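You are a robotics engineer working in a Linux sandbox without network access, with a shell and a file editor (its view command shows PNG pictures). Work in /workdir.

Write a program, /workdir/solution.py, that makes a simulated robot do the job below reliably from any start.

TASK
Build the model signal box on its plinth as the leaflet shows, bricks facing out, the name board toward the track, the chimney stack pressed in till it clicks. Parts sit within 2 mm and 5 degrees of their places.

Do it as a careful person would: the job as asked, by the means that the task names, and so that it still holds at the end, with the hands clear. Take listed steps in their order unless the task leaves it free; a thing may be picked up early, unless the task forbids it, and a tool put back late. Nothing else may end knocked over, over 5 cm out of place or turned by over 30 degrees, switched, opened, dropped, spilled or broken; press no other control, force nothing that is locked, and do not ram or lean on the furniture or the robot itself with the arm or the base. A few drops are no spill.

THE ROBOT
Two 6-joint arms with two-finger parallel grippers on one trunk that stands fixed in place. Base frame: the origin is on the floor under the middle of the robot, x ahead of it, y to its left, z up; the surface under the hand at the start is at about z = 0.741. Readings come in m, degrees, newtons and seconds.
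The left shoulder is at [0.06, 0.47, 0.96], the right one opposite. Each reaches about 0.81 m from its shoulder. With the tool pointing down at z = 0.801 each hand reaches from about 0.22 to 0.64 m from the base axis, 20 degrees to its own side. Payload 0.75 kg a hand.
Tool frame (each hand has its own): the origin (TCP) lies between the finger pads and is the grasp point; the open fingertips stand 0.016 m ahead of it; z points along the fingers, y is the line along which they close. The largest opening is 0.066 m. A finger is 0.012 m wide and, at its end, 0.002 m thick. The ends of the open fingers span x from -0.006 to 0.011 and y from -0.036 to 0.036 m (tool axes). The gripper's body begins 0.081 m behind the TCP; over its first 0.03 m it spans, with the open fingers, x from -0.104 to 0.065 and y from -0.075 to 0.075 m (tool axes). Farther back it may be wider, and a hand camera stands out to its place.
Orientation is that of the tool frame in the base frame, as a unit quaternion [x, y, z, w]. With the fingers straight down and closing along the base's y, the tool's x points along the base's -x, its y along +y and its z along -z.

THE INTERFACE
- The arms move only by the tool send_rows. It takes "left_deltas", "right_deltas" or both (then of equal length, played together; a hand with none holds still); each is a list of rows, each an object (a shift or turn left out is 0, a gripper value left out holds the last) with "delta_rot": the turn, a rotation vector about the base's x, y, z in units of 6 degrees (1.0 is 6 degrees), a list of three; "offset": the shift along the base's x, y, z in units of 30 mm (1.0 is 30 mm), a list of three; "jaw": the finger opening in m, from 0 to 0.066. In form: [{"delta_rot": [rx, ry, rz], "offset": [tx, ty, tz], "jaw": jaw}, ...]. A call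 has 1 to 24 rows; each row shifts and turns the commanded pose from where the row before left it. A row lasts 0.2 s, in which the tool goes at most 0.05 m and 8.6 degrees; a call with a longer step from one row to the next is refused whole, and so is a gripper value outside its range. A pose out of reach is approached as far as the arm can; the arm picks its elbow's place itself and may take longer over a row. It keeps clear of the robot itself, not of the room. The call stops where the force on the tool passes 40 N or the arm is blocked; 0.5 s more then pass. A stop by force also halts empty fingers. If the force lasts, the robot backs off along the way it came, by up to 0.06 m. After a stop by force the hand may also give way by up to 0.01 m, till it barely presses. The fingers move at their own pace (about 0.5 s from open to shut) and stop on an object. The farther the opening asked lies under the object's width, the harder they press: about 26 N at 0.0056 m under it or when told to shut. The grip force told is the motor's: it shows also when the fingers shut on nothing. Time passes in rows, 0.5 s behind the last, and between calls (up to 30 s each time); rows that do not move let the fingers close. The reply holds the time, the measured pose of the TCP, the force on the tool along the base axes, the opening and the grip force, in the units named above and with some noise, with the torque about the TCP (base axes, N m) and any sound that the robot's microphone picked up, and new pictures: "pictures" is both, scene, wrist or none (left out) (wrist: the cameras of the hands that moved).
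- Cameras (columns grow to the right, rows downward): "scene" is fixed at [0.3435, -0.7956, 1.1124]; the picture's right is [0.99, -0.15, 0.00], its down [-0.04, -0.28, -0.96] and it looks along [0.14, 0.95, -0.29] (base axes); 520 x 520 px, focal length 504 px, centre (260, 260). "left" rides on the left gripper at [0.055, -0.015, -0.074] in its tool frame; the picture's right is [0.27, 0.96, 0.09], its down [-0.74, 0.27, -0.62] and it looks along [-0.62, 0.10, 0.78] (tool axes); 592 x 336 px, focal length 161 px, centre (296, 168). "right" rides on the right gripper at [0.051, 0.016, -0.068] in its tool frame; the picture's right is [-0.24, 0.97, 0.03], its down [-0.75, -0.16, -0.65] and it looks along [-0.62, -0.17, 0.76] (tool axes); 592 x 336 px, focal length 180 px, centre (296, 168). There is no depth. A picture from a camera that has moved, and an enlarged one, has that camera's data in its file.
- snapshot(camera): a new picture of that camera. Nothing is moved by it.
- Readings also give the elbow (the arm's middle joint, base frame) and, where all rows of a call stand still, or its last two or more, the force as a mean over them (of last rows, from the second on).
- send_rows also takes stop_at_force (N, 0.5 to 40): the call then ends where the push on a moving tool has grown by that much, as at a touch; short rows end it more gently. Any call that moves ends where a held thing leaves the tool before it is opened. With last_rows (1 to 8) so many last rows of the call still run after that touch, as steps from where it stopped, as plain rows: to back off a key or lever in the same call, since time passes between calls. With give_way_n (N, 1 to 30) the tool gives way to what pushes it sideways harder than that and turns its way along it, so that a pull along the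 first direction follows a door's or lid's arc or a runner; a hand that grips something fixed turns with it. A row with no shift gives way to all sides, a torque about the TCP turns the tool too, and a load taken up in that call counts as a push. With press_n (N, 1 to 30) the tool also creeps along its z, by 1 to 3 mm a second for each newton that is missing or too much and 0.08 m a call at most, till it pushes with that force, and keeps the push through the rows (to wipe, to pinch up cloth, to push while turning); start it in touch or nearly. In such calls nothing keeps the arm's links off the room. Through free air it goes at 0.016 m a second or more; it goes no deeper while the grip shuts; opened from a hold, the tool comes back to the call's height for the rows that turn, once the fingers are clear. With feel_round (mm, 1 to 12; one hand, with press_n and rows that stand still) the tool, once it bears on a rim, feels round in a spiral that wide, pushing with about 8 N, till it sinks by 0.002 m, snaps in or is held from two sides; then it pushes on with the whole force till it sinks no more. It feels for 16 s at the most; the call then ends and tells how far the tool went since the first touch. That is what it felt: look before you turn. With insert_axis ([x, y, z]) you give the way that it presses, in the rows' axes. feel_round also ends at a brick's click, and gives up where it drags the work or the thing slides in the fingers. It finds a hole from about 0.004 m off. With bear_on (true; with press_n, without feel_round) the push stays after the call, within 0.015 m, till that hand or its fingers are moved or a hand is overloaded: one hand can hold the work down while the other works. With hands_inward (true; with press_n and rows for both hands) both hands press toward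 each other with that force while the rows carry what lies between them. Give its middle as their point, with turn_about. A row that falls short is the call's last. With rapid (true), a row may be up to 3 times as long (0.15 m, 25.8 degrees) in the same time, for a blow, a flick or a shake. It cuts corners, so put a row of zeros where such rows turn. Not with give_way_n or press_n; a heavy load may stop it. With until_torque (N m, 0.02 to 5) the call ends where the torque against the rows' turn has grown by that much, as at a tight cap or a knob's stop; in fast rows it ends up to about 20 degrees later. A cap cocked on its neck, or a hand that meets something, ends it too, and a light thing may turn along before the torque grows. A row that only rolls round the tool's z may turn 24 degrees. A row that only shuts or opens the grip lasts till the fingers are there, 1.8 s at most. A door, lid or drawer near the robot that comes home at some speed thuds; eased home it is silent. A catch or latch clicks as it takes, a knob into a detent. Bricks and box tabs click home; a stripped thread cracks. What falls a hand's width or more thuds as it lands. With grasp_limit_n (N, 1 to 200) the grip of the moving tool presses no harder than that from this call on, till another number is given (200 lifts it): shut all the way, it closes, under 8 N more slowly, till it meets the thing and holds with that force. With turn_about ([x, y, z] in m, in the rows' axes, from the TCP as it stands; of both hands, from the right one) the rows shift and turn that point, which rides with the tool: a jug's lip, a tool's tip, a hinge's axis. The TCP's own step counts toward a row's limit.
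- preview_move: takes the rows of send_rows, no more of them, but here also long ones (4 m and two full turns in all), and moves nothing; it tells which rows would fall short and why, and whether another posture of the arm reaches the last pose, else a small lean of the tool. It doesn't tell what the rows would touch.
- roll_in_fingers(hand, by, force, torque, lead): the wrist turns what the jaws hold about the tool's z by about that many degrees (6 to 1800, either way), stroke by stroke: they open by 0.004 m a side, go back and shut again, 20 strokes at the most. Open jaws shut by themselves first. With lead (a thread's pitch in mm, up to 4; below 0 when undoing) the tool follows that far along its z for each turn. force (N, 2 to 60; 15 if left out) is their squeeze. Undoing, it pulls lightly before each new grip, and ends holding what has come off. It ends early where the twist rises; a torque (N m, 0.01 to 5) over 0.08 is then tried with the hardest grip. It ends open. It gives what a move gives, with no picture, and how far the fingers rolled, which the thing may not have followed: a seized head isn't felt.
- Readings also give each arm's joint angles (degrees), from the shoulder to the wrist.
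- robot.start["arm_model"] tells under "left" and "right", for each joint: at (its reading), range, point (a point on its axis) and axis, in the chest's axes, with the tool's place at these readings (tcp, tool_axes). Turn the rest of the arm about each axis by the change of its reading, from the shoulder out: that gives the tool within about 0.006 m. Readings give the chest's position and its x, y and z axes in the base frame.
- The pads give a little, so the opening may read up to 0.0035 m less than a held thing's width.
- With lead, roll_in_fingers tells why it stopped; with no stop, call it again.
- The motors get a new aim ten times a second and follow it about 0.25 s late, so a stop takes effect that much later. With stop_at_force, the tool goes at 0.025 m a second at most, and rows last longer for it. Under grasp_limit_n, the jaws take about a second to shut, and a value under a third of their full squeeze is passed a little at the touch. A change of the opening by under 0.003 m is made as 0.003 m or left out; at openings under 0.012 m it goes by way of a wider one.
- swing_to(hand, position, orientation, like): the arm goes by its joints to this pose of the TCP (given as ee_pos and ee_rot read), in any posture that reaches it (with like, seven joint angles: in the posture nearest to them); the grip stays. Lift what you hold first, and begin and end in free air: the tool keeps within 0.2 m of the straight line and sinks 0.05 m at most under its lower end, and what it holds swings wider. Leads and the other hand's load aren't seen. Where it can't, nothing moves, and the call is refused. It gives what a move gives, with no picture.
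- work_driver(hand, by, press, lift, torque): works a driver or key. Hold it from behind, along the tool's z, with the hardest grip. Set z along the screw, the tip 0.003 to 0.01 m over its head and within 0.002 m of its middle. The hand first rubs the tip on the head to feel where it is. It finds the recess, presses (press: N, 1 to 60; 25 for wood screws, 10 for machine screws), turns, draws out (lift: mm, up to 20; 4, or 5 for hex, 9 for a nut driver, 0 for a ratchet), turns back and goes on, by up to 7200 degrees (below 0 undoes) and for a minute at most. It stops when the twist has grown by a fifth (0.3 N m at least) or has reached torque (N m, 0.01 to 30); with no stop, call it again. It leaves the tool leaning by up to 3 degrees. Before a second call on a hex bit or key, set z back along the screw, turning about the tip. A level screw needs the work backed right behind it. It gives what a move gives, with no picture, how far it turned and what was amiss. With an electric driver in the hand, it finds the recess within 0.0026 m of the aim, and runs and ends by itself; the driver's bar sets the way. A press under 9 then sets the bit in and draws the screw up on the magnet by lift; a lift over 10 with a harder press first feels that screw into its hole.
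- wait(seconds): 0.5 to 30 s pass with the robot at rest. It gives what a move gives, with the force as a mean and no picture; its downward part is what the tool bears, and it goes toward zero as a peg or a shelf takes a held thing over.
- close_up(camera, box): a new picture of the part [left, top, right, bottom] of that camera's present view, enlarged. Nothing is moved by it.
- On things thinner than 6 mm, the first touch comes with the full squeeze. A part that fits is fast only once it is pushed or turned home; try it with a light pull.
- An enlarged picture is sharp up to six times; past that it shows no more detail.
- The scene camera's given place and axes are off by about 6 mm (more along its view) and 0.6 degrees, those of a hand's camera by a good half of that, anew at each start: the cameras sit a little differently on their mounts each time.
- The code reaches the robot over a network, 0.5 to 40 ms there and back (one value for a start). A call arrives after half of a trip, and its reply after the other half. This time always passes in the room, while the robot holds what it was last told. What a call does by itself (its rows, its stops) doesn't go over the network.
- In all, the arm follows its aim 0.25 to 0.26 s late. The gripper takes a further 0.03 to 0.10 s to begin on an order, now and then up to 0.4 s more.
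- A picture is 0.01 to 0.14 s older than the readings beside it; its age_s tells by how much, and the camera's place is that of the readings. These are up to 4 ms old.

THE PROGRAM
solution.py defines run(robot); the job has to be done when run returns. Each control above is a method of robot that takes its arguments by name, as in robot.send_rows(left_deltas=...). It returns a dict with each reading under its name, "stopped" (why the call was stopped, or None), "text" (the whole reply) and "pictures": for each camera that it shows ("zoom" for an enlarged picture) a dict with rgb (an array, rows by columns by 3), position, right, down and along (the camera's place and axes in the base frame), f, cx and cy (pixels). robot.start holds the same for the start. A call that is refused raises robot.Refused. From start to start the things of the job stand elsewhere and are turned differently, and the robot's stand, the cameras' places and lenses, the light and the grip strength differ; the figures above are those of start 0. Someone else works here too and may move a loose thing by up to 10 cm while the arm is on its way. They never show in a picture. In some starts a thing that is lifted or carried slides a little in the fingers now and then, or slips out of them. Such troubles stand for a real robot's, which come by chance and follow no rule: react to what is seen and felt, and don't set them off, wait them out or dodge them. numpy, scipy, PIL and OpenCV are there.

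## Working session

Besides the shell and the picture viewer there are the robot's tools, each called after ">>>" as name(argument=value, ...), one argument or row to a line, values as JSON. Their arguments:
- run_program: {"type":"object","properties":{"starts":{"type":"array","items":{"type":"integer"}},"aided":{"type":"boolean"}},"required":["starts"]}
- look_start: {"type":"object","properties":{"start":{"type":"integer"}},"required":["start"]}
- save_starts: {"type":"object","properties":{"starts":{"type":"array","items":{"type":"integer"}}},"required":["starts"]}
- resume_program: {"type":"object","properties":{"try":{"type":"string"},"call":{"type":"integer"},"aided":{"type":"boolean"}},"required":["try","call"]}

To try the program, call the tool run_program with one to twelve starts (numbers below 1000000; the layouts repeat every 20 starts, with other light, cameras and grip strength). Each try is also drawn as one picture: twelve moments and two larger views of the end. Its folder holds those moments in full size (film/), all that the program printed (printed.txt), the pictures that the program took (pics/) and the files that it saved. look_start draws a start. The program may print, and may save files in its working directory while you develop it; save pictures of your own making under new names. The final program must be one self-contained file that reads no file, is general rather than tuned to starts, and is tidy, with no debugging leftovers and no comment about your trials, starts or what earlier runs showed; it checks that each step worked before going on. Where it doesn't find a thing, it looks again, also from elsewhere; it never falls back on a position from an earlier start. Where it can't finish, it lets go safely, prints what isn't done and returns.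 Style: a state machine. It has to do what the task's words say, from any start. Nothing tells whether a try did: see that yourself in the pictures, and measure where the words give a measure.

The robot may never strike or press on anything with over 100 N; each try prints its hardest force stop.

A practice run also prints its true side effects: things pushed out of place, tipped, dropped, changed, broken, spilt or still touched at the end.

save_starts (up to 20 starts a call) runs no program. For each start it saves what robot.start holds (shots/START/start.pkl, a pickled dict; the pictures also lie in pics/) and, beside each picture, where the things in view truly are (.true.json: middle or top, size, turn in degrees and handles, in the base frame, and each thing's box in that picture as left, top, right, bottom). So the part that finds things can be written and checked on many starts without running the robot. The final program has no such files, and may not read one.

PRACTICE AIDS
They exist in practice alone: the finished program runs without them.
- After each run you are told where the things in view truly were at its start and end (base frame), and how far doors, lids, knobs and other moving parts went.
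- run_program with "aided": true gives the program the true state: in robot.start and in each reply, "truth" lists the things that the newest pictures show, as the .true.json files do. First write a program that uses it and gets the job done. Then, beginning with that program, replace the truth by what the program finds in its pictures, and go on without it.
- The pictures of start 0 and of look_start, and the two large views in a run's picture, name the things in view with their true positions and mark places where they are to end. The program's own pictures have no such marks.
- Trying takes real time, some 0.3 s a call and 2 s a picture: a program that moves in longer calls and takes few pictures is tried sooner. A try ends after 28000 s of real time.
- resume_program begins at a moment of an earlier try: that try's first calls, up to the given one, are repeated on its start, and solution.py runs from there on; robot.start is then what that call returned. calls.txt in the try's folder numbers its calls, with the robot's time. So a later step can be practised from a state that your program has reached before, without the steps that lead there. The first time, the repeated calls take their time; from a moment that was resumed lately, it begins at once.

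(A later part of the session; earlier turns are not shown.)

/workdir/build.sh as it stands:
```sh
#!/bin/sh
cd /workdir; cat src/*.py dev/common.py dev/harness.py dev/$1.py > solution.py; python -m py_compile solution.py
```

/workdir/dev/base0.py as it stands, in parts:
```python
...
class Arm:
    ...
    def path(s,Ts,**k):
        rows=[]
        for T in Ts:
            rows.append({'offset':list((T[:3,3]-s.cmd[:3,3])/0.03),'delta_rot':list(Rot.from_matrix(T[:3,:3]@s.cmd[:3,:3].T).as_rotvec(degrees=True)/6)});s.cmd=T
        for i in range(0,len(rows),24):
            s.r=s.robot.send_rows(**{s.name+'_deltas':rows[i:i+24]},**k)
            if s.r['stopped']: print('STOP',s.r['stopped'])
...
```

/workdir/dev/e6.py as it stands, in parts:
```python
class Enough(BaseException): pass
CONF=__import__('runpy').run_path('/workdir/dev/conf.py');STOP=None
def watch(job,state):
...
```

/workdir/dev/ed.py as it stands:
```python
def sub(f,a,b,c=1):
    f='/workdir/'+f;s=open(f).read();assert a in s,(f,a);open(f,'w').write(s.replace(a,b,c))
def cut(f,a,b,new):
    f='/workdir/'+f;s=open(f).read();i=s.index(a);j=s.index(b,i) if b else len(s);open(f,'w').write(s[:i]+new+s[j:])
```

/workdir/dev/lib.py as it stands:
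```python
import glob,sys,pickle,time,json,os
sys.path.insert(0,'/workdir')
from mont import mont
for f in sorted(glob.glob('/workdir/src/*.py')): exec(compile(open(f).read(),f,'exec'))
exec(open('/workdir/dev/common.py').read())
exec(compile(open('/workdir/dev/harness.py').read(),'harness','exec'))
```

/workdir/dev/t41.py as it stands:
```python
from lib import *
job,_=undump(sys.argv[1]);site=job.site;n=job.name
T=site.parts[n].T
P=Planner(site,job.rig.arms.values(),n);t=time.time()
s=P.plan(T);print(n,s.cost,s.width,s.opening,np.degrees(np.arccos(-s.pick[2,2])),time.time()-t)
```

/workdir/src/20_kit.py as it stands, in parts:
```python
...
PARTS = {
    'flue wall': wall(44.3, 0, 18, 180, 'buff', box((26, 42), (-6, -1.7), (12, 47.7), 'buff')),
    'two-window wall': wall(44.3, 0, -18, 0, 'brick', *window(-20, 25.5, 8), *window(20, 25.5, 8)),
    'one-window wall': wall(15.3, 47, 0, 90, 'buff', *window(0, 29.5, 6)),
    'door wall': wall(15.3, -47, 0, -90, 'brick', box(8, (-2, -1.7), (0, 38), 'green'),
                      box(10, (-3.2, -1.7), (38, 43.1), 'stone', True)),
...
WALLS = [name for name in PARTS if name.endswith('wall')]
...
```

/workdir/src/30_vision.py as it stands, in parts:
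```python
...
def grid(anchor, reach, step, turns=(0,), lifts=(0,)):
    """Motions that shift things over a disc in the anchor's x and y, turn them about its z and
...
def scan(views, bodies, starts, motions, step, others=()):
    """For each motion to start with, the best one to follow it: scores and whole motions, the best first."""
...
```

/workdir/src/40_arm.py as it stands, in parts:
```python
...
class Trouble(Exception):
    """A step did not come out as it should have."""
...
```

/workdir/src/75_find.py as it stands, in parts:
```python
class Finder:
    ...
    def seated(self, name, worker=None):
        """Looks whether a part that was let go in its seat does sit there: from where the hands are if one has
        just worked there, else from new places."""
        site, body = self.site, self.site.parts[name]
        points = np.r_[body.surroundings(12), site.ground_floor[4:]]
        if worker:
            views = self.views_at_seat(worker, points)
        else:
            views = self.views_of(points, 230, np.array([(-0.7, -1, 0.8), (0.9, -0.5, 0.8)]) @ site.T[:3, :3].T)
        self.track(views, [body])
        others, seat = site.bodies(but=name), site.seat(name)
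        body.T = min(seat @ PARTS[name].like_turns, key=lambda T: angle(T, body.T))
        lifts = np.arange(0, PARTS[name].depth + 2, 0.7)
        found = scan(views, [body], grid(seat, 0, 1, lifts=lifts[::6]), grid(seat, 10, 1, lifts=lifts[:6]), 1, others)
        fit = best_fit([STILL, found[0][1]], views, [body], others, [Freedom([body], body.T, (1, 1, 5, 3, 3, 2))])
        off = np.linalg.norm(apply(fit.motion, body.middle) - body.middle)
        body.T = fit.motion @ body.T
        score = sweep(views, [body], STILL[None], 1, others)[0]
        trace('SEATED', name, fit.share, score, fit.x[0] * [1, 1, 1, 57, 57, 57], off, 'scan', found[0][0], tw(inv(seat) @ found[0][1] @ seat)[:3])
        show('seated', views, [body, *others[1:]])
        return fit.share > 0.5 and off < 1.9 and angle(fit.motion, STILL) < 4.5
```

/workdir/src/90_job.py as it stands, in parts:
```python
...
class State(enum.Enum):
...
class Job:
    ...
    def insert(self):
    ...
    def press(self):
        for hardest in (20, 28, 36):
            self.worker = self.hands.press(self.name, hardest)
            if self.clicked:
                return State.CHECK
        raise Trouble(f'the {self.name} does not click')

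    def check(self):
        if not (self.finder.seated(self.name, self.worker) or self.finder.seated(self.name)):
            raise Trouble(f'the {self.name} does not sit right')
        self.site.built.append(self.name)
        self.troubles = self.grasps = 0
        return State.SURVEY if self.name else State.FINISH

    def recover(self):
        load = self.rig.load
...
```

```bash
cd /workdir; cat src/80_hands.py
```

```text
# ---------------------------------------------------------------------------------------------
# Handling the parts
# ---------------------------------------------------------------------------------------------

class Hands:
    """Picks parts up, measures them in the fingers and puts them down."""

    LIGHT_GRIP = 4    # newtons

    def __init__(self, rig, finder):
        self.rig, self.site, self.cameras, self.finder = rig, rig.site, rig.cameras, finder

    def _approach(self, arm, body, orientation):
        """Brings the arm's camera near a body, with the tool turned like that."""
        relief = self.site.relief()
        for distance in range(int(110 + body.shape.radius), 400, 15):
            tool = arm.sight_pose(body.middle, orientation, distance)
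            if self.rig.room_at(arm, tool, relief):
                return self.rig.travel(arm, tool)
        self.rig.travel(arm, shift(Z * 70) @ orientation)

    @staticmethod
    def _lower(arm, tool, heights):
        """Comes down to these heights above a pose, learning the arm's lag at each."""
        for height in heights:
            goal = shift(Z * height) @ tool
            arm.follow([goal], pace=max(apart(arm.tool, goal) / 6, 1.5), learn=min(height / 20, 0.6))
            trace('lower', height, tw(inv(shift(goal[:3, 3])) @ arm.tool @ inv(pose(goal[:3, :3]))), arm.lift)

    @staticmethod
    def rise(arm):
        start = arm.tool
        arm.follow([shift(Z * 25) @ start], pace=4, rest=0)
        arm.follow([shift(Z * 70) @ start], pace=10)

    @staticmethod
    def _close(plan, grip):
        """Shuts the fingers on a part at that pose among them and tells whether they have it; if not, they open again."""
        plan.arm.grip(0)
        trace('closed', plan.arm.opening, plan.width)
        widest = plan.width + 3.5 + angle(squaring(STILL, grip), STILL) / 2
        if min(0.8 * plan.width, plan.width - 2.2) < plan.arm.opening < widest:
            return True
        plan.arm.grip(plan.opening)
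        return False

    def pick(self, name, plan, wary):
        """Takes the part. If wary, it gives up at the least doubt that the part is still in its place. A standing
        wall is righted and drawn out of its rack with a light grip, so as not to jolt the board; for a lying
        one, the fingers go down till they touch the ground."""
        arm, body = plan.arm, self.site.parts[name]
        taking, standing = inv(body.T) @ plan.pick, name in WALLS and body.T[2, 2] > 0.99

        def goal():
            righting = about(apply(body.T, Z * 4), inv(facing(0, body.T[:3, 2]))) if standing else STILL
            return righting @ body.T @ taking

        self._approach(arm, body, goal())
        arm.grip(WIDE_OPEN)
        first = self.cameras.close_on(arm.name, body.surroundings(10))
        if not self.finder.refine(name, [first], 8) and wary:
            raise Trouble(f'the {name} is no longer where it was')
        if self.site.relief(but=name).headroom(apply(goal(), finger_points(WIDE_OPEN)), 8).min() < -22:
            arm.grip(plan.opening)
        self.rig.travel(arm, shift(Z * 45) @ goal())
        self._lower(arm, goal(), (28,))
        if not self.finder.refine(name, [first, self.cameras.close_on(arm.name, body.surroundings(6))], 2) and wary:
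            raise Trouble(f'the {name} is no longer where it was')
        arm.grip(plan.opening)
        self._lower(arm, goal(), (16, 6, -2 if name in WALLS and not standing else 0))
        arm.grip(0, self.LIGHT_GRIP)
        trace('light', arm.opening, arm.reply[arm.name + '_gripper_force'])
        grip = inv(arm.tool) @ goal() @ inv(taking)
        if standing:
            arm.follow([shift(Z * 14) @ arm.tool], pace=2)
        if not self._close(plan, grip):
            self.rise(arm)
            raise Trouble(f'the fingers did not close on the {name}')
        self.rig.load = Load(arm, name, body.shape, arm.opening + 1, grip, plan.pinched)
        del self.site.parts[name]
        self.rise(arm)
        self.measure_aloft()
        trace('grip vs plan', tw(self.rig.load.grip @ taking), 'askew', angle(squaring(STILL, self.rig.load.grip), STILL), arm.reply[arm.name + '_gripper_force'])
        if arm.opening > np.ptp(apply(self.rig.load.grip, body.shape.points)[:, 1]) + 0.7:
            self.set_down(body.T)
            raise Trouble(f'the fingers caught something else with the {name}')

    def _measure(self, views, spread, doubt):
        """Corrects the pose of the part in the fingers, in which it may have slid and turned. Tells whether
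        the views show that clearly."""
        load = self.rig.load
        if not load.held:
            raise Trouble(f'the {load.name} has slipped out of the fingers')
        body, pinch = load.centred, load.arm.tool @ shift(-Z * 4) @ turn(X, -90)
        if load.askew:
            starts = [start @ squaring(load.arm.tool, body.T, share) for share in np.linspace(0, 1, 5)
                      for start in grid(pinch, 0, 1, range(-16, 17, 8))]
            body = body.moved(scan(views, [body], starts, grid(pinch, 5, 1, (-3, 0, 3), (-1.5, 0, 1.5)), 1.2)[0][1])
        terms = views, [body], self.site.bodies(), [Freedom([body], pinch, spread), *unsteady(views[1:], doubt)]
        fit = best_fit(nudges(pinch, spread[0]), *terms)
        for enough, reach, turns in ((0.8, 6, range(-8, 9, 8)), (0.65, 16, range(-88, 89, 8))):
            if fit.share < enough:
                found = scan(views, [body], grid(pinch, 0, 1, turns), grid(pinch, reach, 1, (-3, 0, 3)), 1.2)
                fit = best_fit([fit.motion, *(motion for _, motion in found[:3])], *terms)
        trace('measure', fit.share, np.array([fit.share_of(v) for v in views]), sweep(views, [body.moved(fit.motion)], STILL[None], 1.2, self.site.bodies())[0], fit.x[0] * [1, 1, 1, 57, 57, 57])
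        show('held', [v.moved(fit.motion_of(v)) for v in views], [body.moved(fit.motion), *self.site.building])
        if fit.share > 0.52:
            load.grip = inv(load.arm.tool) @ fit.motion @ body.T
        return fit.share > 0.52

    def measure_aloft(self):
        load = self.rig.load
        self._measure([self.cameras.close_on(camera, load.body.surroundings(8)) for camera in (load.arm.name, 'scene')],
                      (2, 2, 1.5, 3, 3, 5), 1.5)

    def show_face(self):
        """Shows the outer face of the held wall to the other hand's camera, which tells its top from its foot."""
        rig, load = self.rig, self.rig.load
        spot, relief = self.site.board.middle + Z * 180, self.site.relief()
        frontal = facing(spot, spot - rig.other(load.arm).shoulder - Z * 150)
        tilts = sorted(itertools.product(range(-60, 61, 15), repeat=2), key=np.linalg.norm)
        for (a, b), roll in itertools.product(tilts, range(0, 360, 20)):
            tool = load.tool_for(frontal @ turn(X, a) @ turn(Y, b) @ turn(Z, roll) @ turn(X, 90) @ shift(-load.shape.middle))
            if load.arm.leeway(tool) > 10 and rig.aloft(load.arm, tool, relief):
                rig.travel(load.arm, tool)
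                break
        self.measure_aloft()
        rig.post_watcher(load.arm, load.body.surroundings(0), -load.body.T[:3, 1])
        views, qualities = [self.cameras.close_on(rig.onlookers[-1], load.body.surroundings(8))], []
        flips = STILL, about(load.shape.middle * Z, turn(Y, 180))
        for body in (Body(load.shape, load.body.T @ flip) for flip in flips):
            fit = best_fit(nudges(body.T, 2), views, [body], [], [Freedom([body], shift(body.middle), np.full(6, 1.5))])
            qualities.append(fit.share + sweep(views, [body.moved(fit.motion)], STILL[None], 0.8, blend=(1, 1))[0])
        load.grip = load.grip @ flips[np.argmax(qualities)]
        trace('face', np.array(qualities), load.body.T[:3, 1] @ unit(load.body.middle - views[0].eye), np.degrees(load.arm.q))
        show('face', views, [load.body])

    def measure_at_seat(self):
        """Finds anew where the building stands and how the held part lies against it."""
        load = self.rig.load
        seat = Body(load.shape, self.site.seat(load.name))
        points = np.r_[load.body.surroundings(4), seat.surroundings(25 - seat.shape.radius / 3)]
        views = self.finder.views_at_seat(load.arm, points)
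        self.finder.track(views, [load.body])
        if not self._measure(views, (1.5, 1.5, 0.7, 2, 1, 3), 0.25):
            raise Trouble(f'it is not clear how the {load.name} lies in the fingers')

    def release(self, T, gap):
        """Lets go of the part, which should come to rest at that pose."""
        load = self.rig.load
        load.arm.grip(load.arm.opening + 1 + gap)
        self.rig.load = None
        self.finder.note(load.name, T)
        self.rise(load.arm)
        load.arm.grip(WIDE_OPEN)

    def set_down(self, T):
        load = self.rig.load
        self.rig.travel(load.arm, shift(Z * 45) @ load.tool_for(T))
        self._lower(load.arm, load.tool_for(T), (25,))
        self.measure_aloft()
        self._lower(load.arm, shift(-Z * 0.7) @ load.tool_for(T), (14, 6, 0))
        self.release(T, 8)

    def hand_over(self, meeting):
        rig, load, plan = self.rig, self.rig.load, meeting.taker
        giver, taker, taking = load.arm, plan.arm, inv(meeting.T) @ plan.pick
        rig.travel(giver, load.tool_for(meeting.T))
        self.measure_aloft()
        rig.cross(taker, load.body.T @ taking @ shift(-Z * 110))
        for short in (60, 35):
            taker.follow([load.body.T @ taking @ shift(-Z * short)], pace=6, learn=0.5)
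        body = load.body
        view = self.cameras.close_on(taker.name, body.surroundings(10))
        fit = best_fit(nudges(body.T, 2), [view], [body], [], [Freedom([body], shift(body.middle), np.repeat((2, 0.3), 3))])
        show('meeting', [view], [body.moved(fit.motion)])
        trace('meeting', fit.share, fit.x[0])
        if fit.share > 0.55:
            taker.bias = inv(fit.motion)
        taker.grip(plan.opening)
        for short in (22, 12, 0):
            taker.follow([body.T @ taking @ shift(-Z * short)], pace=2, learn=short / 50)
            trace('reach', tw(inv(body.T @ taking) @ taker.tool))
        leaving, grip = taker, inv(taker.tool) @ body.T
        if self._close(plan, grip):
            rig.load, leaving = Load(taker, load.name, load.shape, taker.opening + 1, grip, plan.pinched), giver
            giver.grip(load.width + 14)
        leaving.follow(between(leaving.tool, leaving.tool @ shift(-Z * 110), 4), pace=8)
        leaving.grip(WIDE_OPEN)
        rig.park(leaving)
        if leaving is taker:
            raise Trouble(f'the other hand did not get hold of the {load.name}')
        self.measure_aloft()

    def press(self, name, hardest):
        """Pushes straight down on the top of a part with the shut fingers, harder and harder, till it
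        clicks. Gives the arm that did it."""
        body = self.site.parts[name]
        top = apply(body.T, Z * body.shape.high[2])
        arm, tool = Planner(self.site, self.rig.arms.values(), name).touch(top)
        touching = inv(shift(top)) @ tool
        self.rig.travel(arm, shift(Z * 40) @ tool)
        self.rig.post_watcher(arm, top[None])
        self._lower(arm, tool, (24,))
        self.finder.seated(name, arm)
        if body.T[2, 2] < 0.98 or apart(body.T, self.site.seat(name)) > PARTS[name].depth:
            raise Trouble(f'the {name} does not stand in its socket')
        arm.grip(0)
        tool = shift(apply(body.T, Z * body.shape.high[2])) @ touching
        for _ in range(4):
            self._lower(arm, tool, (14, 8, 4, -1.5))
            if np.linalg.norm((arm.tool - tool)[:2, 3]) < 1.6:
                arm.bear_down(hardest)
                break
            arm.follow([shift(Z * 22) @ arm.tool], pace=4)
        self.rise(arm)
        arm.grip(WIDE_OPEN)
        return arm


class Insertion:
    """Feeds the held part into its seat: tilted, one corner first, and only then upright.
    All poses here are in the seat's axes."""

    def __init__(self, hands, way):
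        self.hands, self.site, self.load, self.way = hands, hands.site, hands.rig.load, way
        self.name, self.arm, self.part = self.load.name, self.load.arm, PARTS[self.load.name]
        self.rim = self.part.depth * self.site.scale
        self.foot = np.array([(1, 1, 0), (1, -1, 0), (-1, 1, 0), (-1, -1, 0)]) \
            * (*np.multiply(way.corner, self.part.foot), 0) * self.site.scale
        self.onward = np.multiply(way.corner, np.sign(self.part.inset))

    @property
    def now(self):
        return inv(self.site.seat(self.name)) @ self.load.body.T @ inv(self.way.fold)

    @property
    def depths(self):
        """How far each corner of the foot is under the rim; the first is the one that leads."""
        return self.rim - apply(self.now, self.foot)[:, 2]

    @property
    def to_go(self):
        """How far the leading corner still is from the seat's corner, in x and y."""
        return (self.foot[0] - apply(self.now, self.foot[0]))[:2] * self.onward

    def _entry(self, height):
        return entry_pose(self.part, self.site.scale, self.way.corner, height)

    def _tool_for(self, T):
        return self.load.tool_for(self.site.seat(self.name) @ T @ self.way.fold)

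    def _go(self, *poses, pace=1.0, learn=0.0):
        self.arm.follow([self._tool_for(T) for T in poses], pace, learn=learn)
        self._tell('go', poses[-1])

    def _tell(self, tag, T=None):
        trace('  ', tag, tw(self.now)[2:], 'togo', self.to_go, 'depths', self.depths,
              *(() if T is None else ('err', self.now[:3, 3] - T[:3, 3])), 'Fz', self.arm.lift)

    def _look(self):
        self.hands.measure_at_seat()
        self._tell('SEEN')

    def hover(self):
        self.hands.rig.travel(self.arm, self._tool_for(self._entry(32)))
        self.hands.rig.post_watcher(self.arm, apply(self.site.seat(self.name), self.foot + Z * (self.rim + 8)))

    def attempt(self):
        """Tells whether the part got deep enough to be let go; if not, it is lifted out again."""
        self._go(self._entry(18), pace=3, learn=0.7)
        self._go(self._entry(11), pace=2, learn=0.4)
        self._look()
        if self._land() and self._slide_in() and self._sink():
            return True
        self._go(shift(Z * (max(self.depths.max(), 0) + 8)) @ self.now, self._entry(26), pace=2)
        return False

    def _astray(self):
        return self.depths[0] < 0.6 and (self.to_go < -0.3).any()

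    def _land(self):
        for height in (7, 4.5, 2.5):
            self._go(self._entry(height), learn=0.25)
        for height in (-1.2, -2, -2.8):
            if self.depths[0] < 0.8 and not (height < -1.5 and self._astray()):
                self._go(self._entry(height))
        return not self._astray() and (self.to_go < np.abs(self.part.inset) * 1.5 + 1.4).all()

    def _slide_in(self):
        """Nudges the leading corner into the seat's, bearing down lightly, till the whole foot drops in.
        In a direction in which the foot is already caught, the push stays light."""
        for _ in range(3):
            beyond = np.full(2, 0.4)
            for _ in range(4):
                if self.depths.min() > 1 or self._astray():
                    break
                aside = (np.abs(self.part.inset) + beyond) * self.onward
                self._go(shift((*aside, 0)) @ self._entry(-max(self.depths[0], 0) - 1.8), pace=0.5)
                beyond += 0.3 + 0.5 * np.clip(self.to_go, -0.4, 1)
                beyond = np.minimum(beyond, np.where(self.depths[[2, 1]] > 1.5, 1.5, 3))
            self._look()
            if self.depths.min() > 0.6 or self._astray():
                break
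        return self.depths.min() > 0.1

    def _sink(self):
        """Rights the part and lowers it. Where it sticks, the push is eased and its pose measured anew."""
        shortfall, stalls = self.way.shortfall, 0
        while stalls < 3:
            upright, before = angle(self.now, STILL) < 2, self.now[2, 3]
            while True:
                stride = 7 if upright and self.depths.min() > 3 else 4
                goal = max(self.now[2, 3] - stride, shortfall - 0.5)
                self._go(shift(Z * goal), pace=1.5)
                if not upright or goal < shortfall or self.now[2, 3] > goal + 3:
                    break
            self._look()
            if self.depths.min() < 0 or np.abs(self.to_go).max() > 2.7:
                break
            if self.now[2, 3] < min(shortfall + 3, self.rim - 2) and angle(self.now, STILL) < 4:
                return True
            stalls += self.now[2, 3] > before - 1
        return False
```

```bash
cd /workdir; sed -n 1,191p src/75_find.py; cat dev/t44.py; cat /tmp/s1.txt | head -20
```

```text
class Finder:
    """Keeps what is known of the parts' and the plinth's poses in line with the pictures."""

    PATCHES = [(x, y, 0) for x in (-340, -170, 0, 170, 340) for y in (-50, 140)]
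    SIDES = np.array([(-0.3, -0.6, 1), (0.4, 0.4, 1)])
    EASIEST_FIRST = ('roof', 'floor', 'cabin', 'stairs', 'lever frame', 'stove', 'two-window wall', 'flue wall',
                     'desk', 'door wall', 'chimney', 'one-window wall')
    SURE, FAIR = 1.3, 0.92    # qualities of a match
    SLIDING = (20, 20, 0.01, 0.01, 0.01, 8)

    def __init__(self, rig):
        self.rig, self.site, self.cameras = rig, rig.site, rig.cameras
        self.last_seen = {}      # of the parts that have been lost
        self.plainness = {}      # how well the scene camera has shown each part where it now is

    def views_of(self, points, distance, directions, past=()):
        return [self.cameras.close_on('scene', points),
                *(self.rig.look_at(points, direction, distance, past) for direction in directions)]

    # The loose parts

    def note(self, name, T):
        self.site.parts[name] = Body(self.site.shapes[name], T)
        self.plainness[name] = -1

    def lose(self, name, body):
        self.site.parts.pop(name, None)
        self.last_seen[name] = np.r_[body.middle[:2], self.site.T[2, 3]]

    def take_stock(self):
        """Has the scene camera look whether anything has been moved."""
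        site = self.site
        self.rig.park_all()
        self.find_ground()
        for name in [name for name in site.parts if name not in site.built]:
            body = site.parts[name]
            view = self.cameras.close_on('scene', body.surroundings(30))
            wobble = grid(facing(body.middle, view.T[:3, 2]), 4, 1)
            plainness = scan([view], [body], [STILL], wobble, 1.2, site.bodies(but=name))[0][0]
            trace('  stock', name, plainness, self.plainness[name])
            if plainness < self.plainness[name] - 0.25:
                self.lose(name, body)
            self.plainness[name] = plainness

    def survey(self, needed):
        """Looks for the parts that have been lost round where they were. For those that are needed, it goes on
        to look everywhere, and then again from other sides."""
        site = self.site
        while self.last_seen:
            self._seek(self._overview([self.last_seen.popitem()[1]], 135, self.SIDES))
        for sides in (self.SIDES, self.SIDES * (-2, 1, 1)):
            if set(needed) - set(site.parts):
                self._seek(self._overview(apply(site.T, self.PATCHES), 105, sides))

    def _overview(self, centres, half, sides):
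        corners = list(itertools.product((-half, half), (-half, half), (-10, 30)))
        return [view for centre in centres for view in self.views_of(centre + corners, 300, sides @ self.site.T[:3, :3].T)]

    def _seek(self, views):
        """Looks in these views for all the parts that are missing; at a doubtful one, it looks closely."""
        site = self.site
        wanted = [name for name in self.EASIEST_FIRST if name not in site.parts]
        while wanted:
            name, search = wanted[0], Search(site, views, site.bodies())
            spots, twins = search.spots(name, 8), self._twins(name, wanted)
            for _ in range(3):
                match = first = search.match(name, spots, twins)
                if 0.45 < match.quality < self.SURE:
                    match = self._examine(match.name, match.T, [name, *twins])
                trace('seek', name, match.name, first.quality, match.quality, apply(inv(site.T), match.T[:3, 3]))
                spots = [spot for spot in spots if Body(site.shapes[name], first.T).distance(spot[None])[0] > 12]
                if match.quality > self.FAIR:
                    self.note(name := match.name, match.T)
                    self.last_seen.pop(name, None)
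                if name in site.parts or not spots:
                    break
            wanted.remove(name)

    @staticmethod
    def _twins(name, others):
        return [other for other in others if other != name and PARTS[other].foot == PARTS[name].foot]

    def _examine(self, name, T, twins):
        """The best match in close views of both faces of a part that is thought to be at this pose."""
        site, body = self.site, Body(self.site.shapes[name], T)
        face = unit(T[:3, 1] * (1, 1, 0) + 0.01 * X)
        directions = [Z + sign * (0.9 * face + 0.35 * np.cross(Z, face)) for sign in (1, -1)]
        past = [other for other in site.building if other.distance(body.middle[None])[0] > 30]
        views = self.views_of(body.surroundings(18), 140 + body.shape.radius, directions, past)
        search = Search(site, views, site.bodies(but=name))
        match = search.match(name, [body.middle], twins, hunches=[T])
        if match.quality < self.SURE - 0.2:
            match = max(match, search.match(name, [body.middle], twins, Search.LEANS))
        show('examine', views, [Body(site.shapes[match.name], match.T)], site.bodies(but=name))
        return match

    def inspect(self, name):
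        """Makes sure that a part is the one it was taken for, and finds just how it lies."""
        site = self.site
        twins = self._twins(name, set(site.parts) - set(site.built))
        match = self._examine(name, site.parts[name].T, twins)
        if match.name != name and match.quality > self.FAIR:
            elsewhere = site.parts[match.name].T
            self.note(match.name, match.T)
            self.note(name, elsewhere)
            match = self._examine(name, elsewhere, twins)
        trace('inspect', name, match.name, match.quality, tw(inv(site.parts[name].T) @ match.T))
        if match.name != name or match.quality < self.FAIR:
            self.lose(name, site.parts[name])
            raise Trouble(f'the {name} is not where it was')
        self.note(name, match.T)

    def refine(self, name, views, reach):
        """Corrects the pose of a loose part as the last of the views has it, and tells whether it is there."""
        body, others = self.site.parts[name], self.site.bodies(but=name)
        found = scan(views, [body], [STILL], grid(shift(body.middle), reach, 1, range(-6, 7, 3)), 1.2, others)
        freedoms = [Freedom([body], shift(body.middle), (reach, reach, 0.7, 2, 2, 8)), *unsteady(views[:-1], 0.5)]
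        fit = best_fit([STILL, found[0][1]], views, [body], others, freedoms)
        body.T = fit.motion @ body.T
        share, score = fit.share_of(views[-1]), sweep(views[-1:], [body], STILL[None], 1.2, others)[0]
        trace('refine', name, share, score, fit.x[0] * [1, 1, 1, 57, 57, 57])
        show('refine', views, [body], others)
        return share + score > 0.68

    # The building

    def _slide(self, view, bodies, others):
        """How bodies have slid together, as a view of the scene camera has it."""
        anchor = bodies[0].T
        terms = [view], bodies, others, [Freedom(bodies, anchor, self.SLIDING)], (12, 8, 5, 3, 2)
        fit = best_fit(nudges(anchor, 4)[:5], *terms)
        if fit.share < 0.7:
            found = scan([view], bodies[:1], grid(anchor, 0, 1, range(-36, 37, 12)), grid(anchor, 110, 3, range(-6, 6, 2)),
                         3, [*bodies, *others])
            far = best_fit([nudge @ motion for _, motion in found[:2] for nudge in nudges(anchor, 4)[:5]], *terms)
            fit = far if far.share > fit.share + 0.08 else fit
        trace('  slide', len(bodies[0].shape.solids), fit.share, fit.x[0, [0, 1, 5]] * [1, 1, 57])
        return fit.motion if fit.share > 0.55 else STILL

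    def _follow_building(self, view, others):
        motion = self._slide(view, self.site.building, others)
        for body in self.site.building:
            body.T = motion @ body.T

    def find_ground(self):
        """Follows the board, with all that lies on it, and the building; both slide easily. Tells whether they have."""
        site = self.site
        board, before = site.board, site.plinth.T
        loose = [body for name, body in site.parts.items() if name not in site.built]
        motion = self._slide(self.cameras.close_on('scene', board.surroundings(20)), [board], site.building + loose)
        for body in (*(body for body in loose if board.spans(body.middle)), board):
            body.T = motion @ body.T
        self._follow_building(self.cameras.close_on('scene', site.plinth.surroundings(60)), loose)
        return max(apart(board.T, motion @ board.T) + 5 * angle(motion, STILL), apart(before, site.plinth.T)) > 4

    def views_at_seat(self, worker, points):
        """Views of these points, which lie at the building, from all the cameras that are in place."""
        wider = np.r_[points, self.site.ground_floor]
        return [self.cameras.close_on(worker.name, points), *(self.cameras.close_on(name, wider) for name in self.rig.onlookers)]

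    def _correct(self, view, motion):
        view.move(motion)
        if arm := self.rig.arms.get(view.camera):
            arm.bias = motion @ arm.bias

    def track(self, views, others):
        """Follows the plinth, and the storeys within their play. Corrects the views and the arms by the building."""
        site, anchor = self.site, self.site.seat('floor')
        for view in sorted(views, key=lambda view: view.camera != 'scene'):
            if view.camera == 'scene':
                self._follow_building(view, others)
            elif (share := Fit([view], site.building, others, unsteady([view]), (8, 5, 3, 2)).share) < 0.85:
                anew = self.cameras.register([view], site.building, (4, 0.7), others)
                if anew.share > max(share + 0.04, 0.6) and anew.tally()[0] > 50:
                    trace('   anew', view.camera, share, anew.share, apply(anew.motion, anchor[:3, 3]) - anchor[:3, 3])
                    self._correct(view, inv(anew.motion))
        plays = [Freedom(site.stack(name), site.parts[name].T, (0.5, 0.5, 0.1, 0.1, 0.1, 0.5)) for name in site.storeys]
        fit = Fit(views, site.building, others, [Freedom(site.building, anchor, self.SLIDING), *plays, *unsteady(views)],
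                  (8, 5, 3, 2))
        trace('slid', fit.share, fit.x[0, [0, 1, 5]] * [1, 1, 57], *(x for v in views for x in (fit.share_of(v), apply(fit.motion_of(v), anchor[:3, 3]) - anchor[:3, 3])), 'plays', *(tw(inv(site.seat(n)) @ site.parts[n].T)[:3] for n in site.storeys))
        if fit.share < 0.55:
            show('lost', views, site.building)
            raise Trouble('the plinth is not to be seen clearly')
        for body in site.building:
            body.T = fit.motion_of(body) @ body.T
        for view in views:
            if fit.share_of(view) > 0.55:
                self._correct(view, fit.motion_of(view))

from lib import *
import lib,re
# replay seated() checks
for run in sys.argv[1:]:
    s,L=read_log(run);R={l[0]:l for l in L};ks=sorted(glob.glob(f'../runs/{run}/k*'))
    for l in open(f'../runs/{run}/trace.txt'):
        m=re.match(r'#(\d+) SEATED (.*?) (\d\.\d\d) (-?\d\.\d\d)',l)
        if not m: continue
        n,name=int(m[1]),m[2]
        later=[k for k in ks if int(os.path.basename(k)[1:5])>=n]
        job,_=undump(later[0] if later else ks[-1]);site=job.site
        if name not in site.parts: continue
        site.built=[b for b in site.built if b!=name]
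        first=n
        while R[first-1][1]=='close_up': first-=1
        cams=[R[i][2]['camera'] for i in range(first,n+1)]
        if len(cams)<2 or cams[1]!='scene': continue
        for a in job.rig.arms.values(): a._take(R[first-1][3]);a.bias=STILL
        job.rig.watcher=job.rig.arms[cams[2]] if len(cams)>2 else None
        pics=iter([R[i][3] for i in range(first,n+1)])
        class Rb:
            def close_up(s,**a):
                r=next(pics);return {**r,'pictures':{c:{**p,'rgb':cv2.imdecode(p['rgb'],1)} for c,p in r['pictures'].items()}}
        job.rig.cameras.robot=Rb();out=[]
        lib.trace=lambda *a: out.append(' '.join(map(fmt,a)));lib.show=lambda *a:None;t=time.time()
        try: ok=job.finder.seated(name,job.rig.arms[cams[0]])
        except Trouble: ok='TROUBLE'
        print(run[-7:],n,ok,'was',m[3],m[4],out[-1][7:],f'{time.time()-t:.0f}s',flush=True)
start47 298 True was 0.91 0.43 flue wall 0.90 0.43 [-0.10 0.43 0.01 0.79 0.05 0.06] 0.13 scan 0.39 [0.00 -0.00 0.00] 1s
start47 424 False was 0.51 0.16 two-window wall 0.63 0.54 [2.28 -5.30 -0.67 1.02 3.06 -0.60] 6.77 scan 0.50 [4.00 -6.00 0.00] 2s
start47 543 True was 0.79 0.46 one-window wall 0.78 0.46 [-0.28 0.57 -0.01 0.37 -0.09 0.22] 0.52 scan 0.46 [0.00 -0.00 0.00] 2s
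start47 663 True was 0.82 0.61 door wall 0.83 0.61 [-0.34 0.81 0.03 0.76 0.18 0.25] 0.57 scan 0.58 [0.00 0.00 -0.00] 3s
start38 302 True was 0.92 0.52 flue wall 0.91 0.52 [-0.48 0.12 -0.22 0.71 -0.22 0.19] 0.63 scan 0.47 [0.00 0.00 0.00] 1s
start38 384 True was 0.69 0.52 two-window wall 0.68 0.52 [0.73 0.57 0.11 0.36 -0.54 -0.23] 0.69 scan 0.51 [-1.00 0.00 0.70] 1s
start38 471 True was 0.73 0.49 one-window wall 0.73 0.49 [0.53 -0.69 -0.00 -0.69 -0.27 -0.00] 0.60 scan 0.48 [0.00 0.00 0.00] 3s
start38 663 True was 0.73 0.46 door wall 0.72 0.46 [-0.52 0.67 -0.04 0.79 0.15 0.17] 0.59 scan 0.43 [0.00 0.00 -0.00] 2s
start38 738 True was 0.90 0.90 floor 0.91 0.90 [0.40 0.91 -0.10 0.03 0.02 0.04] 1.00 scan 0.90 [0.00 1.00 0.00] 2s
start38 817 True was 0.85 0.61 stairs 0.85 0.61 [0.29 -0.03 0.11 0.12 0.05 -0.02] 0.34 scan 0.62 [0.00 0.00 0.00] 2s
start38 1177 True was 0.85 0.75 desk 0.87 0.75 [0.04 -0.32 0.06 -0.87 -0.86 0.38] 0.21 scan 0.74 [0.00 0.00 -0.00] 1s
start38 1246 True was 0.83 0.76 stove 0.84 0.77 [0.15 0.25 -0.05 0.09 0.09 0.87] 0.28 scan 0.72 [0.00 0.00 -0.00] 3s
start38 1320 True was 0.85 0.66 lever frame 0.85 0.66 [-0.03 -0.04 -0.07 0.57 -0.04 0.09] 0.22 scan 0.67 [0.00 0.00 -0.00] 3s
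start38 1482 True was 0.80 0.65 cabin 0.81 0.65 [0.55 0.43 -0.08 0.11 -0.03 -0.12] 0.67 scan 0.59 [1.00 -0.00 0.00] 6s
start38 1548 True was 0.88 0.94 roof 0.89 0.94 [0.23 -0.06 0.37 0.07 -0.11 0.13] 0.43 scan 0.93 [0.00 0.00 0.70] 4s
start38 1617 False was 0.56 0.15 chimney 0.62 0.39 [-1.80 0.00 1.12 0.40 -1.87 -0.50] 2.55 scan 0.34 [0.00 -2.00 0.70] 7s
start38 1634 True was 0.59 0.40 chimney 0.62 0.43 [-0.66 -0.01 -0.13 0.45 0.45 -0.47] 0.57 scan 0.45 [0.00 -0.00 0.00] 5s
start39 279 True was 0.82 0.45 flue wall 0.83 0.46 [0.49 -0.24 0.31 -0.15 -0.27 0.08] 0.53 scan 0.45 [-2.00 0.00 0.70] 1s
start39 363 True was 0.72 0.55 two-window wall 0.71 0.55 [-0.04 0.33 -0.18 -0.00 0.11 0.16] 0.37 scan 0.51 [-1.00 0.00 -0.00] 1s
start39 453 True was 0.70 0.52 one-window wall 0.70 0.51 [0.73 0.68 0.13 0.20 -0.36 0.01] 0.85 scan 0.51 [1.00 0.00 0.00] 2s
```

```bash
cd /workdir; cat > /tmp/e.py <<'E'
import sys;sys.path.insert(0,'/workdir/dev')
from ed import *
sub('src/75_find.py',"""        lifts = np.arange(0, PARTS[name].depth + 2, 0.7)
        found = scan(views, [body], grid(seat, 0, 1, lifts=lifts[::6]), grid(seat, 10, 1, lifts=lifts[:6]), 1, others)
""","""        lifts, reach = np.arange(0, PARTS[name].depth + 2, 0.7), 10 if name in WALLS else 1
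        found = scan(views, [body], grid(seat, 0, 1, lifts=lifts[::6]), grid(seat, reach, 1, lifts=lifts[:6]), 1, others)
""")
sub('src/90_job.py',"""            if self.clicked:
                return State.CHECK
""","""            if self.clicked:
                return self._next_part()
""")
sub('src/90_job.py',"""            raise Trouble(f'the {self.name} does not sit right')
        self.site.built.append(self.name)
""","""            raise Trouble(f'the {self.name} does not sit right')
        return self._next_part()

    def _next_part(self):
        self.site.built.append(self.name)
""")
E
python /tmp/e.py; export OMP_NUM_THREADS=1; cd dev; (python t44.py 030_start47 030_start38 > /tmp/s1.txt 2>&1 &  python t44.py 023_start27 >/tmp/s2.txt 2>&1 & python t41.py ../runs/030_start38/k08[23]*_INSPECT.pkl > /tmp/s3.txt 2>&1; wait); grep -v True /tmp/s1.txt /tmp/s2.txt; cat /tmp/s3.txt; nproc
```

```text
/tmp/s1.txt:start47 424 False was 0.51 0.16 two-window wall 0.63 0.54 [2.28 -5.30 -0.67 1.02 3.06 -0.60] 6.77 scan 0.50 [4.00 -6.00 0.00] 2s
desk 4.366536739243708 11.070316295033164 25.070316295033166 30.605711268429985 0.7461602687835693
1
```

```bash
cd /workdir; cat dev/conf.py; ls dev/STOP 2>/dev/null; cat dev/e6.py; ./build.sh e6; df -h . | tail -1
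```

```text
RESUME=('026_start77/k0446','job.hands.show_face();job.run(State.CARRY)',('INSERT','two-window wall'))

class Enough(BaseException): pass
CONF=__import__('runpy').run_path('/workdir/dev/conf.py');STOP=None
def watch(job,state):
    global JOB
    JOB=job;trace('STATE',state.name,job.name,'t',round(time.time()-T0),'cpu',round(time.process_time()-C0),'MB',__import__('resource').getrusage(0).ru_maxrss>>10)
    if state.name in('INSPECT','CARRY','RECOVER','PRESS'): keep(state.name,job,TAP.truth)
    if (state.name,job.name)==STOP or os.path.exists('/workdir/dev/STOP'): raise Enough
    if 'meddle' in globals(): meddle(job,state)
def run(robot):
    global TAP,T0,C0,STOP
    T0,C0=time.time(),time.process_time();TAP=Tap(robot)
    try:
        if robot.start['clock']>5:
            f,state,STOP=CONF['RESUME'];f=__import__('glob').glob('/workdir/runs/'+f+'*')[0]
            job,TAP.truth=undump(f);TAP.n=int(os.path.basename(f)[1:5]);job.planner=Planner(job.site,job.rig.arms.values(),job.name)
            if state and '(' in state: exec(state,globals(),{'job':job})
            else: job.run(State[state or f.split('/')[-1][6:-4]])
        else: Job(TAP).run()
    except Enough: pass
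    except Exception: trace('CRASH',traceback.format_exc());raise
/dev/vda        252G   23G   59G  29% /
```

>>> run_program(
  starts=[67,58,61,62,63,64],
)

```text
start 67: the program ran to its end; ended at 2422 s after 1275 calls; force stops 0; side effects: none; picture: runs/031_start67/film.png
truly, at the start (base frame, m): two-window wall middle [0.548, 0.179, 0.784], turned -91.0 degrees; flue wall middle [0.498, 0.177, 0.784], turned -95.0 degrees; door wall middle [0.424, 0.223, 0.784], turned -95.0 degrees; one-window wall middle [0.402, 0.144, 0.784], turned -107.0 degrees; socketed floor middle [0.565, -0.098, 0.768], turned 121.0 degrees; lever frame middle [0.306, -0.343, 0.777], turned 165.0 degrees; model stove middle [0.356, -0.267, 0.78], turned -118.0 degrees; model desk middle [0.439, -0.344, 0.772], turned -130.0 degrees; glazed cabin middle [0.562, -0.245, 0.785], turned 92.0 degrees; slate roof middle [0.439, -0.239, 0.776], turned 123.0 degrees; green stair unit middle [0.508, -0.337, 0.789], turned 6.0 degrees; brick chimney stack middle [0.652, 0.189, 0.756], turned -34.0 degrees; signal box plinth middle [0.432, -0.05, 0.791], turned -95.0 degrees; signal box kit board middle [0.474, -0.054, 0.759], turned -95.0 degrees
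truly, at the end (base frame, m): two-window wall middle [0.427, -0.028, 0.797], turned -95.0 degrees; flue wall middle [0.466, -0.031, 0.797], turned 85.0 degrees; door wall middle [0.45, 0.018, 0.797], turned 175.0 degrees; one-window wall middle [0.442, -0.076, 0.797], turned -5.0 degrees; socketed floor middle [0.445, -0.029, 0.823], turned -95.0 degrees; lever frame middle [0.436, -0.023, 0.842], turned -94.0 degrees; model stove middle [0.456, 0.001, 0.845], turned 175.0 degrees; model desk middle [0.453, -0.044, 0.837], turned 86.0 degrees; glazed cabin middle [0.445, -0.03, 0.85], turned -95.0 degrees; slate roof middle [0.445, -0.03, 0.885], turned -95.0 degrees; green stair unit middle [0.44, -0.105, 0.797], turned -95.0 degrees; brick chimney stack middle [0.457, 0.001, 0.912], turned -5.0 degrees
INSPECT: neither hand can take the chimney
PICK: the fingers did not close on the chimney
PICK: the fingers did not close on the chimney
The signal box is built.

start 58: the program ran to its end; ended at 2358 s after 1242 calls; force stops 0; side effects: none; picture: runs/031_start58/film.png
truly, at the start (base frame, m): two-window wall middle [0.474, 0.316, 0.774], turned -97.0 degrees; flue wall middle [0.408, 0.324, 0.774], turned -97.0 degrees; door wall middle [0.341, 0.369, 0.774], turned -97.0 degrees; one-window wall middle [0.345, 0.296, 0.774], turned -102.0 degrees; socketed floor middle [0.479, 0.178, 0.759], turned -9.0 degrees; lever frame middle [0.332, -0.075, 0.768], turned 89.0 degrees; model stove middle [0.369, -0.152, 0.77], turned -69.0 degrees; model desk middle [0.196, -0.124, 0.753], turned -151.0 degrees; glazed cabin middle [0.433, -0.089, 0.775], turned 135.0 degrees; slate roof middle [0.457, 0.05, 0.767], turned -81.0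 degrees; green stair unit middle [0.416, -0.172, 0.779], turned 176.0 degrees; brick chimney stack middle [0.414, 0.501, 0.748], turned 137.0 degrees; signal box plinth middle [0.341, 0.113, 0.781], turned -97.0 degrees; signal box kit board middle [0.381, 0.108, 0.751], turned -97.0 degrees; blue plug middle [0.5, 0.514, 0.748], turned 83.0 degrees; red plug middle [0.575, 0.505, 0.748], turned 83.0 degrees
truly, at the end (base frame, m): two-window wall middle [0.342, 0.13, 0.787], turned -98.0 degrees; flue wall middle [0.378, 0.125, 0.787], turned 82.0 degrees; door wall middle [0.366, 0.172, 0.787], turned 172.0 degrees; one-window wall middle [0.353, 0.085, 0.787], turned -8.0 degrees; socketed floor middle [0.36, 0.128, 0.811], turned -98.0 degrees; lever frame middle [0.351, 0.134, 0.829], turned -98.0 degrees; model stove middle [0.372, 0.156, 0.831], turned -98.0 degrees; glazed cabin middle [0.359, 0.127, 0.836], turned -98.0 degrees; slate roof middle [0.36, 0.127, 0.869], turned -98.0 degrees; green stair unit middle [0.35, 0.057, 0.786], turned -98.0 degrees; brick chimney stack middle [0.373, 0.155, 0.894], turned 82.0 degrees; green t-shirt middle [0.461, -0.414, 0.773], its own corners (two of the hem, then the upper outer ends) [[0.54, -0.419, 0.743], [0.468, -0.419, 0.743], [0.424, -0.311, 0.743], [0.507, -0.497, 0.743]], the middle of its top edge [0.381, -0.382, 0.747], 20% lying open
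The signal box is built.

start 61: the program ran to its end; ended at 2600 s after 1334 calls; force stops 0; side effects: none; picture: runs/031_start61/film.png
truly, at the start (base frame, m): two-window wall middle [0.527, 0.234, 0.774], turned -80.0 degrees; flue wall middle [0.477, 0.25, 0.774], turned -90.0 degrees; door wall middle [0.404, 0.288, 0.774], turned -90.0 degrees; one-window wall middle [0.403, 0.213, 0.774], turned -90.0 degrees; socketed floor middle [0.549, -0.009, 0.759], turned -51.0 degrees; lever frame middle [0.465, -0.238, 0.768], turned 34.0 degrees; model stove middle [0.353, -0.071, 0.77], turned -116.0 degrees; model desk middle [0.356, -0.19, 0.763], turned 71.0 degrees; glazed cabin middle [0.58, -0.151, 0.775], turned -99.0 degrees; slate roof middle [0.463, -0.136, 0.767], turned -102.0 degrees; green stair unit middle [0.552, -0.234, 0.779], turned -165.0 degrees; brick chimney stack middle [0.316, 0.037, 0.747], turned -12.0 degrees; signal box plinth middle [0.433, 0.028, 0.781], turned -90.0 degrees; signal box kit board middle [0.474, 0.028, 0.75], turned -90.0 degrees
truly, at the end (base frame, m): two-window wall middle [0.431, 0.048, 0.787], turned -91.0 degrees; flue wall middle [0.468, 0.047, 0.787], turned 89.0 degrees; door wall middle [0.45, 0.093, 0.787], turned 179.0 degrees; one-window wall middle [0.448, 0.002, 0.787], turned -1.0 degrees; socketed floor middle [0.449, 0.047, 0.812], turned -92.0 degrees; lever frame middle [0.44, 0.053, 0.83], turned -92.0 degrees; model stove middle [0.458, 0.077, 0.833], turned -92.0 degrees; model desk middle [0.457, 0.034, 0.826], turned -92.0 degrees; glazed cabin middle [0.449, 0.047, 0.837], turned -92.0 degrees; slate roof middle [0.449, 0.047, 0.871], turned -92.0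 degrees; green stair unit middle [0.448, -0.026, 0.786], turned -91.0 degrees; brick chimney stack middle [0.46, 0.077, 0.897], turned 87.0 degrees
The signal box is built.

start 62: the program ran to its end; ended at 2555 s after 1314 calls; force stops 0; side effects: none; picture: runs/031_start62/film.png
truly, at the start (base frame, m): two-window wall middle [0.528, 0.211, 0.767], turned -97.0 degrees; flue wall middle [0.461, 0.219, 0.767], turned -97.0 degrees; door wall middle [0.403, 0.253, 0.767], turned -89.0 degrees; one-window wall middle [0.383, 0.19, 0.767], turned -97.0 degrees; socketed floor middle [0.512, -0.024, 0.752], turned 69.0 degrees; lever frame middle [0.57, 0.089, 0.761], turned 43.0 degrees; model stove middle [0.267, -0.034, 0.74], turned 167.0 degrees; model desk middle [0.279, 0.03, 0.74], turned -140.0 degrees; glazed cabin middle [0.517, -0.174, 0.768], turned -143.0 degrees; slate roof middle [0.399, -0.185, 0.76], turned -68.0 degrees; green stair unit middle [0.463, -0.256, 0.772], turned 77.0 degrees; brick chimney stack middle [0.608, 0.149, 0.74], turned 58.0 degrees; signal box plinth middle [0.393, 0.004, 0.774], turned -97.0 degrees; signal box kit board middle [0.433, -0.001, 0.743], turned -97.0 degrees; blue plug middle [0.551, 0.405, 0.74], turned 83.0 degrees; red plug middle [0.626, 0.397, 0.74], turned 83.0 degrees
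truly, at the end (base frame, m): two-window wall middle [0.391, 0.027, 0.78], turned -96.0 degrees; flue wall middle [0.428, 0.022, 0.78], turned 84.0 degrees; door wall middle [0.414, 0.07, 0.78], turned 174.0 degrees; one-window wall middle [0.404, -0.02, 0.78], turned -6.0 degrees; socketed floor middle [0.409, 0.025, 0.805], turned -96.0 degrees; lever frame middle [0.402, 0.032, 0.823], turned -96.0 degrees; model stove middle [0.421, 0.055, 0.826], turned -97.0 degrees; glazed cabin middle [0.409, 0.026, 0.83], turned -96.0 degrees; slate roof middle [0.409, 0.026, 0.864], turned -96.0 degrees; green stair unit middle [0.401, -0.048, 0.779], turned -97.0 degrees; brick chimney stack middle [0.422, 0.055, 0.889], turned -98.0 degrees
The signal box is built.

start 63: the program ran to its end; ended at 2359 s after 1208 calls; force stops 0; side effects: none; picture: runs/031_start63/film.png
truly, at the start (base frame, m): two-window wall middle [0.461, 0.147, 0.767], turned -75.0 degrees; flue wall middle [0.42, 0.14, 0.767], turned -88.0 degrees; door wall middle [0.344, 0.176, 0.767], turned -88.0 degrees; one-window wall middle [0.322, 0.092, 0.767], turned -102.0 degrees; socketed floor middle [0.511, 0.045, 0.752], turned 36.0 degrees; lever frame middle [0.297, 0.005, 0.761], turned -77.0 degrees; model stove middle [0.44, -0.364, 0.763], turned 153.0 degrees; model desk middle [0.303, -0.149, 0.756], turned -93.0 degrees; glazed cabin middle [0.561, -0.265, 0.768], turned 127.0 degrees; slate roof middle [0.393, -0.271, 0.76], turned 4.0 degrees; green stair unit middle [0.508, -0.324, 0.772], turned -44.0 degrees; brick chimney stack middle [0.26, -0.107, 0.74], turned -90.0 degrees; signal box plinth middle [0.385, -0.088, 0.774], turned -88.0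 degrees; signal box kit board middle [0.426, -0.086, 0.743], turned -88.0 degrees; blue plug middle [0.482, 0.333, 0.74], turned 92.0 degrees; red plug middle [0.558, 0.336, 0.74], turned 92.0 degrees
truly, at the end (base frame, m): two-window wall middle [0.38, -0.07, 0.78], turned -88.0 degrees; flue wall middle [0.418, -0.069, 0.78], turned 92.0 degrees; door wall middle [0.397, -0.023, 0.78], turned -178.0 degrees; one-window wall middle [0.401, -0.115, 0.78], turned 2.0 degrees; socketed floor middle [0.399, -0.069, 0.806], turned -87.0 degrees; lever frame middle [0.389, -0.064, 0.824], turned -87.0 degrees; model stove middle [0.406, -0.037, 0.827], turned 3.0 degrees; model desk middle [0.408, -0.082, 0.82], turned 93.0 degrees; glazed cabin middle [0.399, -0.069, 0.832], turned -87.0 degrees; slate roof middle [0.399, -0.068, 0.866], turned -87.0 degrees; green stair unit middle [0.402, -0.144, 0.78], turned -88.0 degrees; brick chimney stack middle [0.407, -0.037, 0.892], turned -176.0 degrees
PICK: the door wall is no longer where it was
The signal box is built.

start 64: the program ran to its end; ended at 2367 s after 1228 calls; force stops 0; side effects: none; picture: runs/031_start64/film.png
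truly, at the start (base frame, m): two-window wall middle [0.562, 0.221, 0.778], turned -93.0 degrees; flue wall middle [0.491, 0.224, 0.778], turned -93.0 degrees; door wall middle [0.416, 0.267, 0.778], turned -93.0 degrees; one-window wall middle [0.412, 0.188, 0.778], turned -93.0 degrees; socketed floor middle [0.622, 0.081, 0.762], turned -163.0 degrees; lever frame middle [0.309, -0.241, 0.768], turned -180.0 degrees; model stove middle [0.569, -0.264, 0.774], turned 176.0 degrees; model desk middle [0.304, -0.182, 0.756], turned 151.0 degrees; glazed cabin middle [0.589, -0.18, 0.779], turned -91.0 degrees; slate roof middle [0.442, -0.285, 0.771], turned 83.0 degrees; green stair unit middle [0.527, -0.288, 0.783], turned -168.0 degrees; brick chimney stack middle [0.339, 0.227, 0.757], turned 177.0 degrees; signal box plinth middle [0.436, -0.005, 0.785], turned -93.0 degrees; signal box kit board middle [0.478, -0.007, 0.754], turned -93.0 degrees
truly, at the end (base frame, m): two-window wall middle [0.431, 0.015, 0.792], turned -93.0 degrees; flue wall middle [0.469, 0.014, 0.792], turned 87.0 degrees; door wall middle [0.451, 0.062, 0.792], turned 177.0 degrees; one-window wall middle [0.447, -0.032, 0.792], turned -3.0 degrees; socketed floor middle [0.449, 0.015, 0.818], turned -93.0 degrees; lever frame middle [0.44, 0.021, 0.837], turned -93.0 degrees; model stove middle [0.46, 0.045, 0.839], turned 177.0 degrees; glazed cabin middle [0.45, 0.015, 0.844], turned -93.0 degrees; slate roof middle [0.45, 0.014, 0.879], turned -93.0 degrees; green stair unit middle [0.445, -0.062, 0.791], turned -93.0 degrees; brick chimney stack middle [0.462, 0.045, 0.906], turned 178.0 degrees
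The signal box is built.
```

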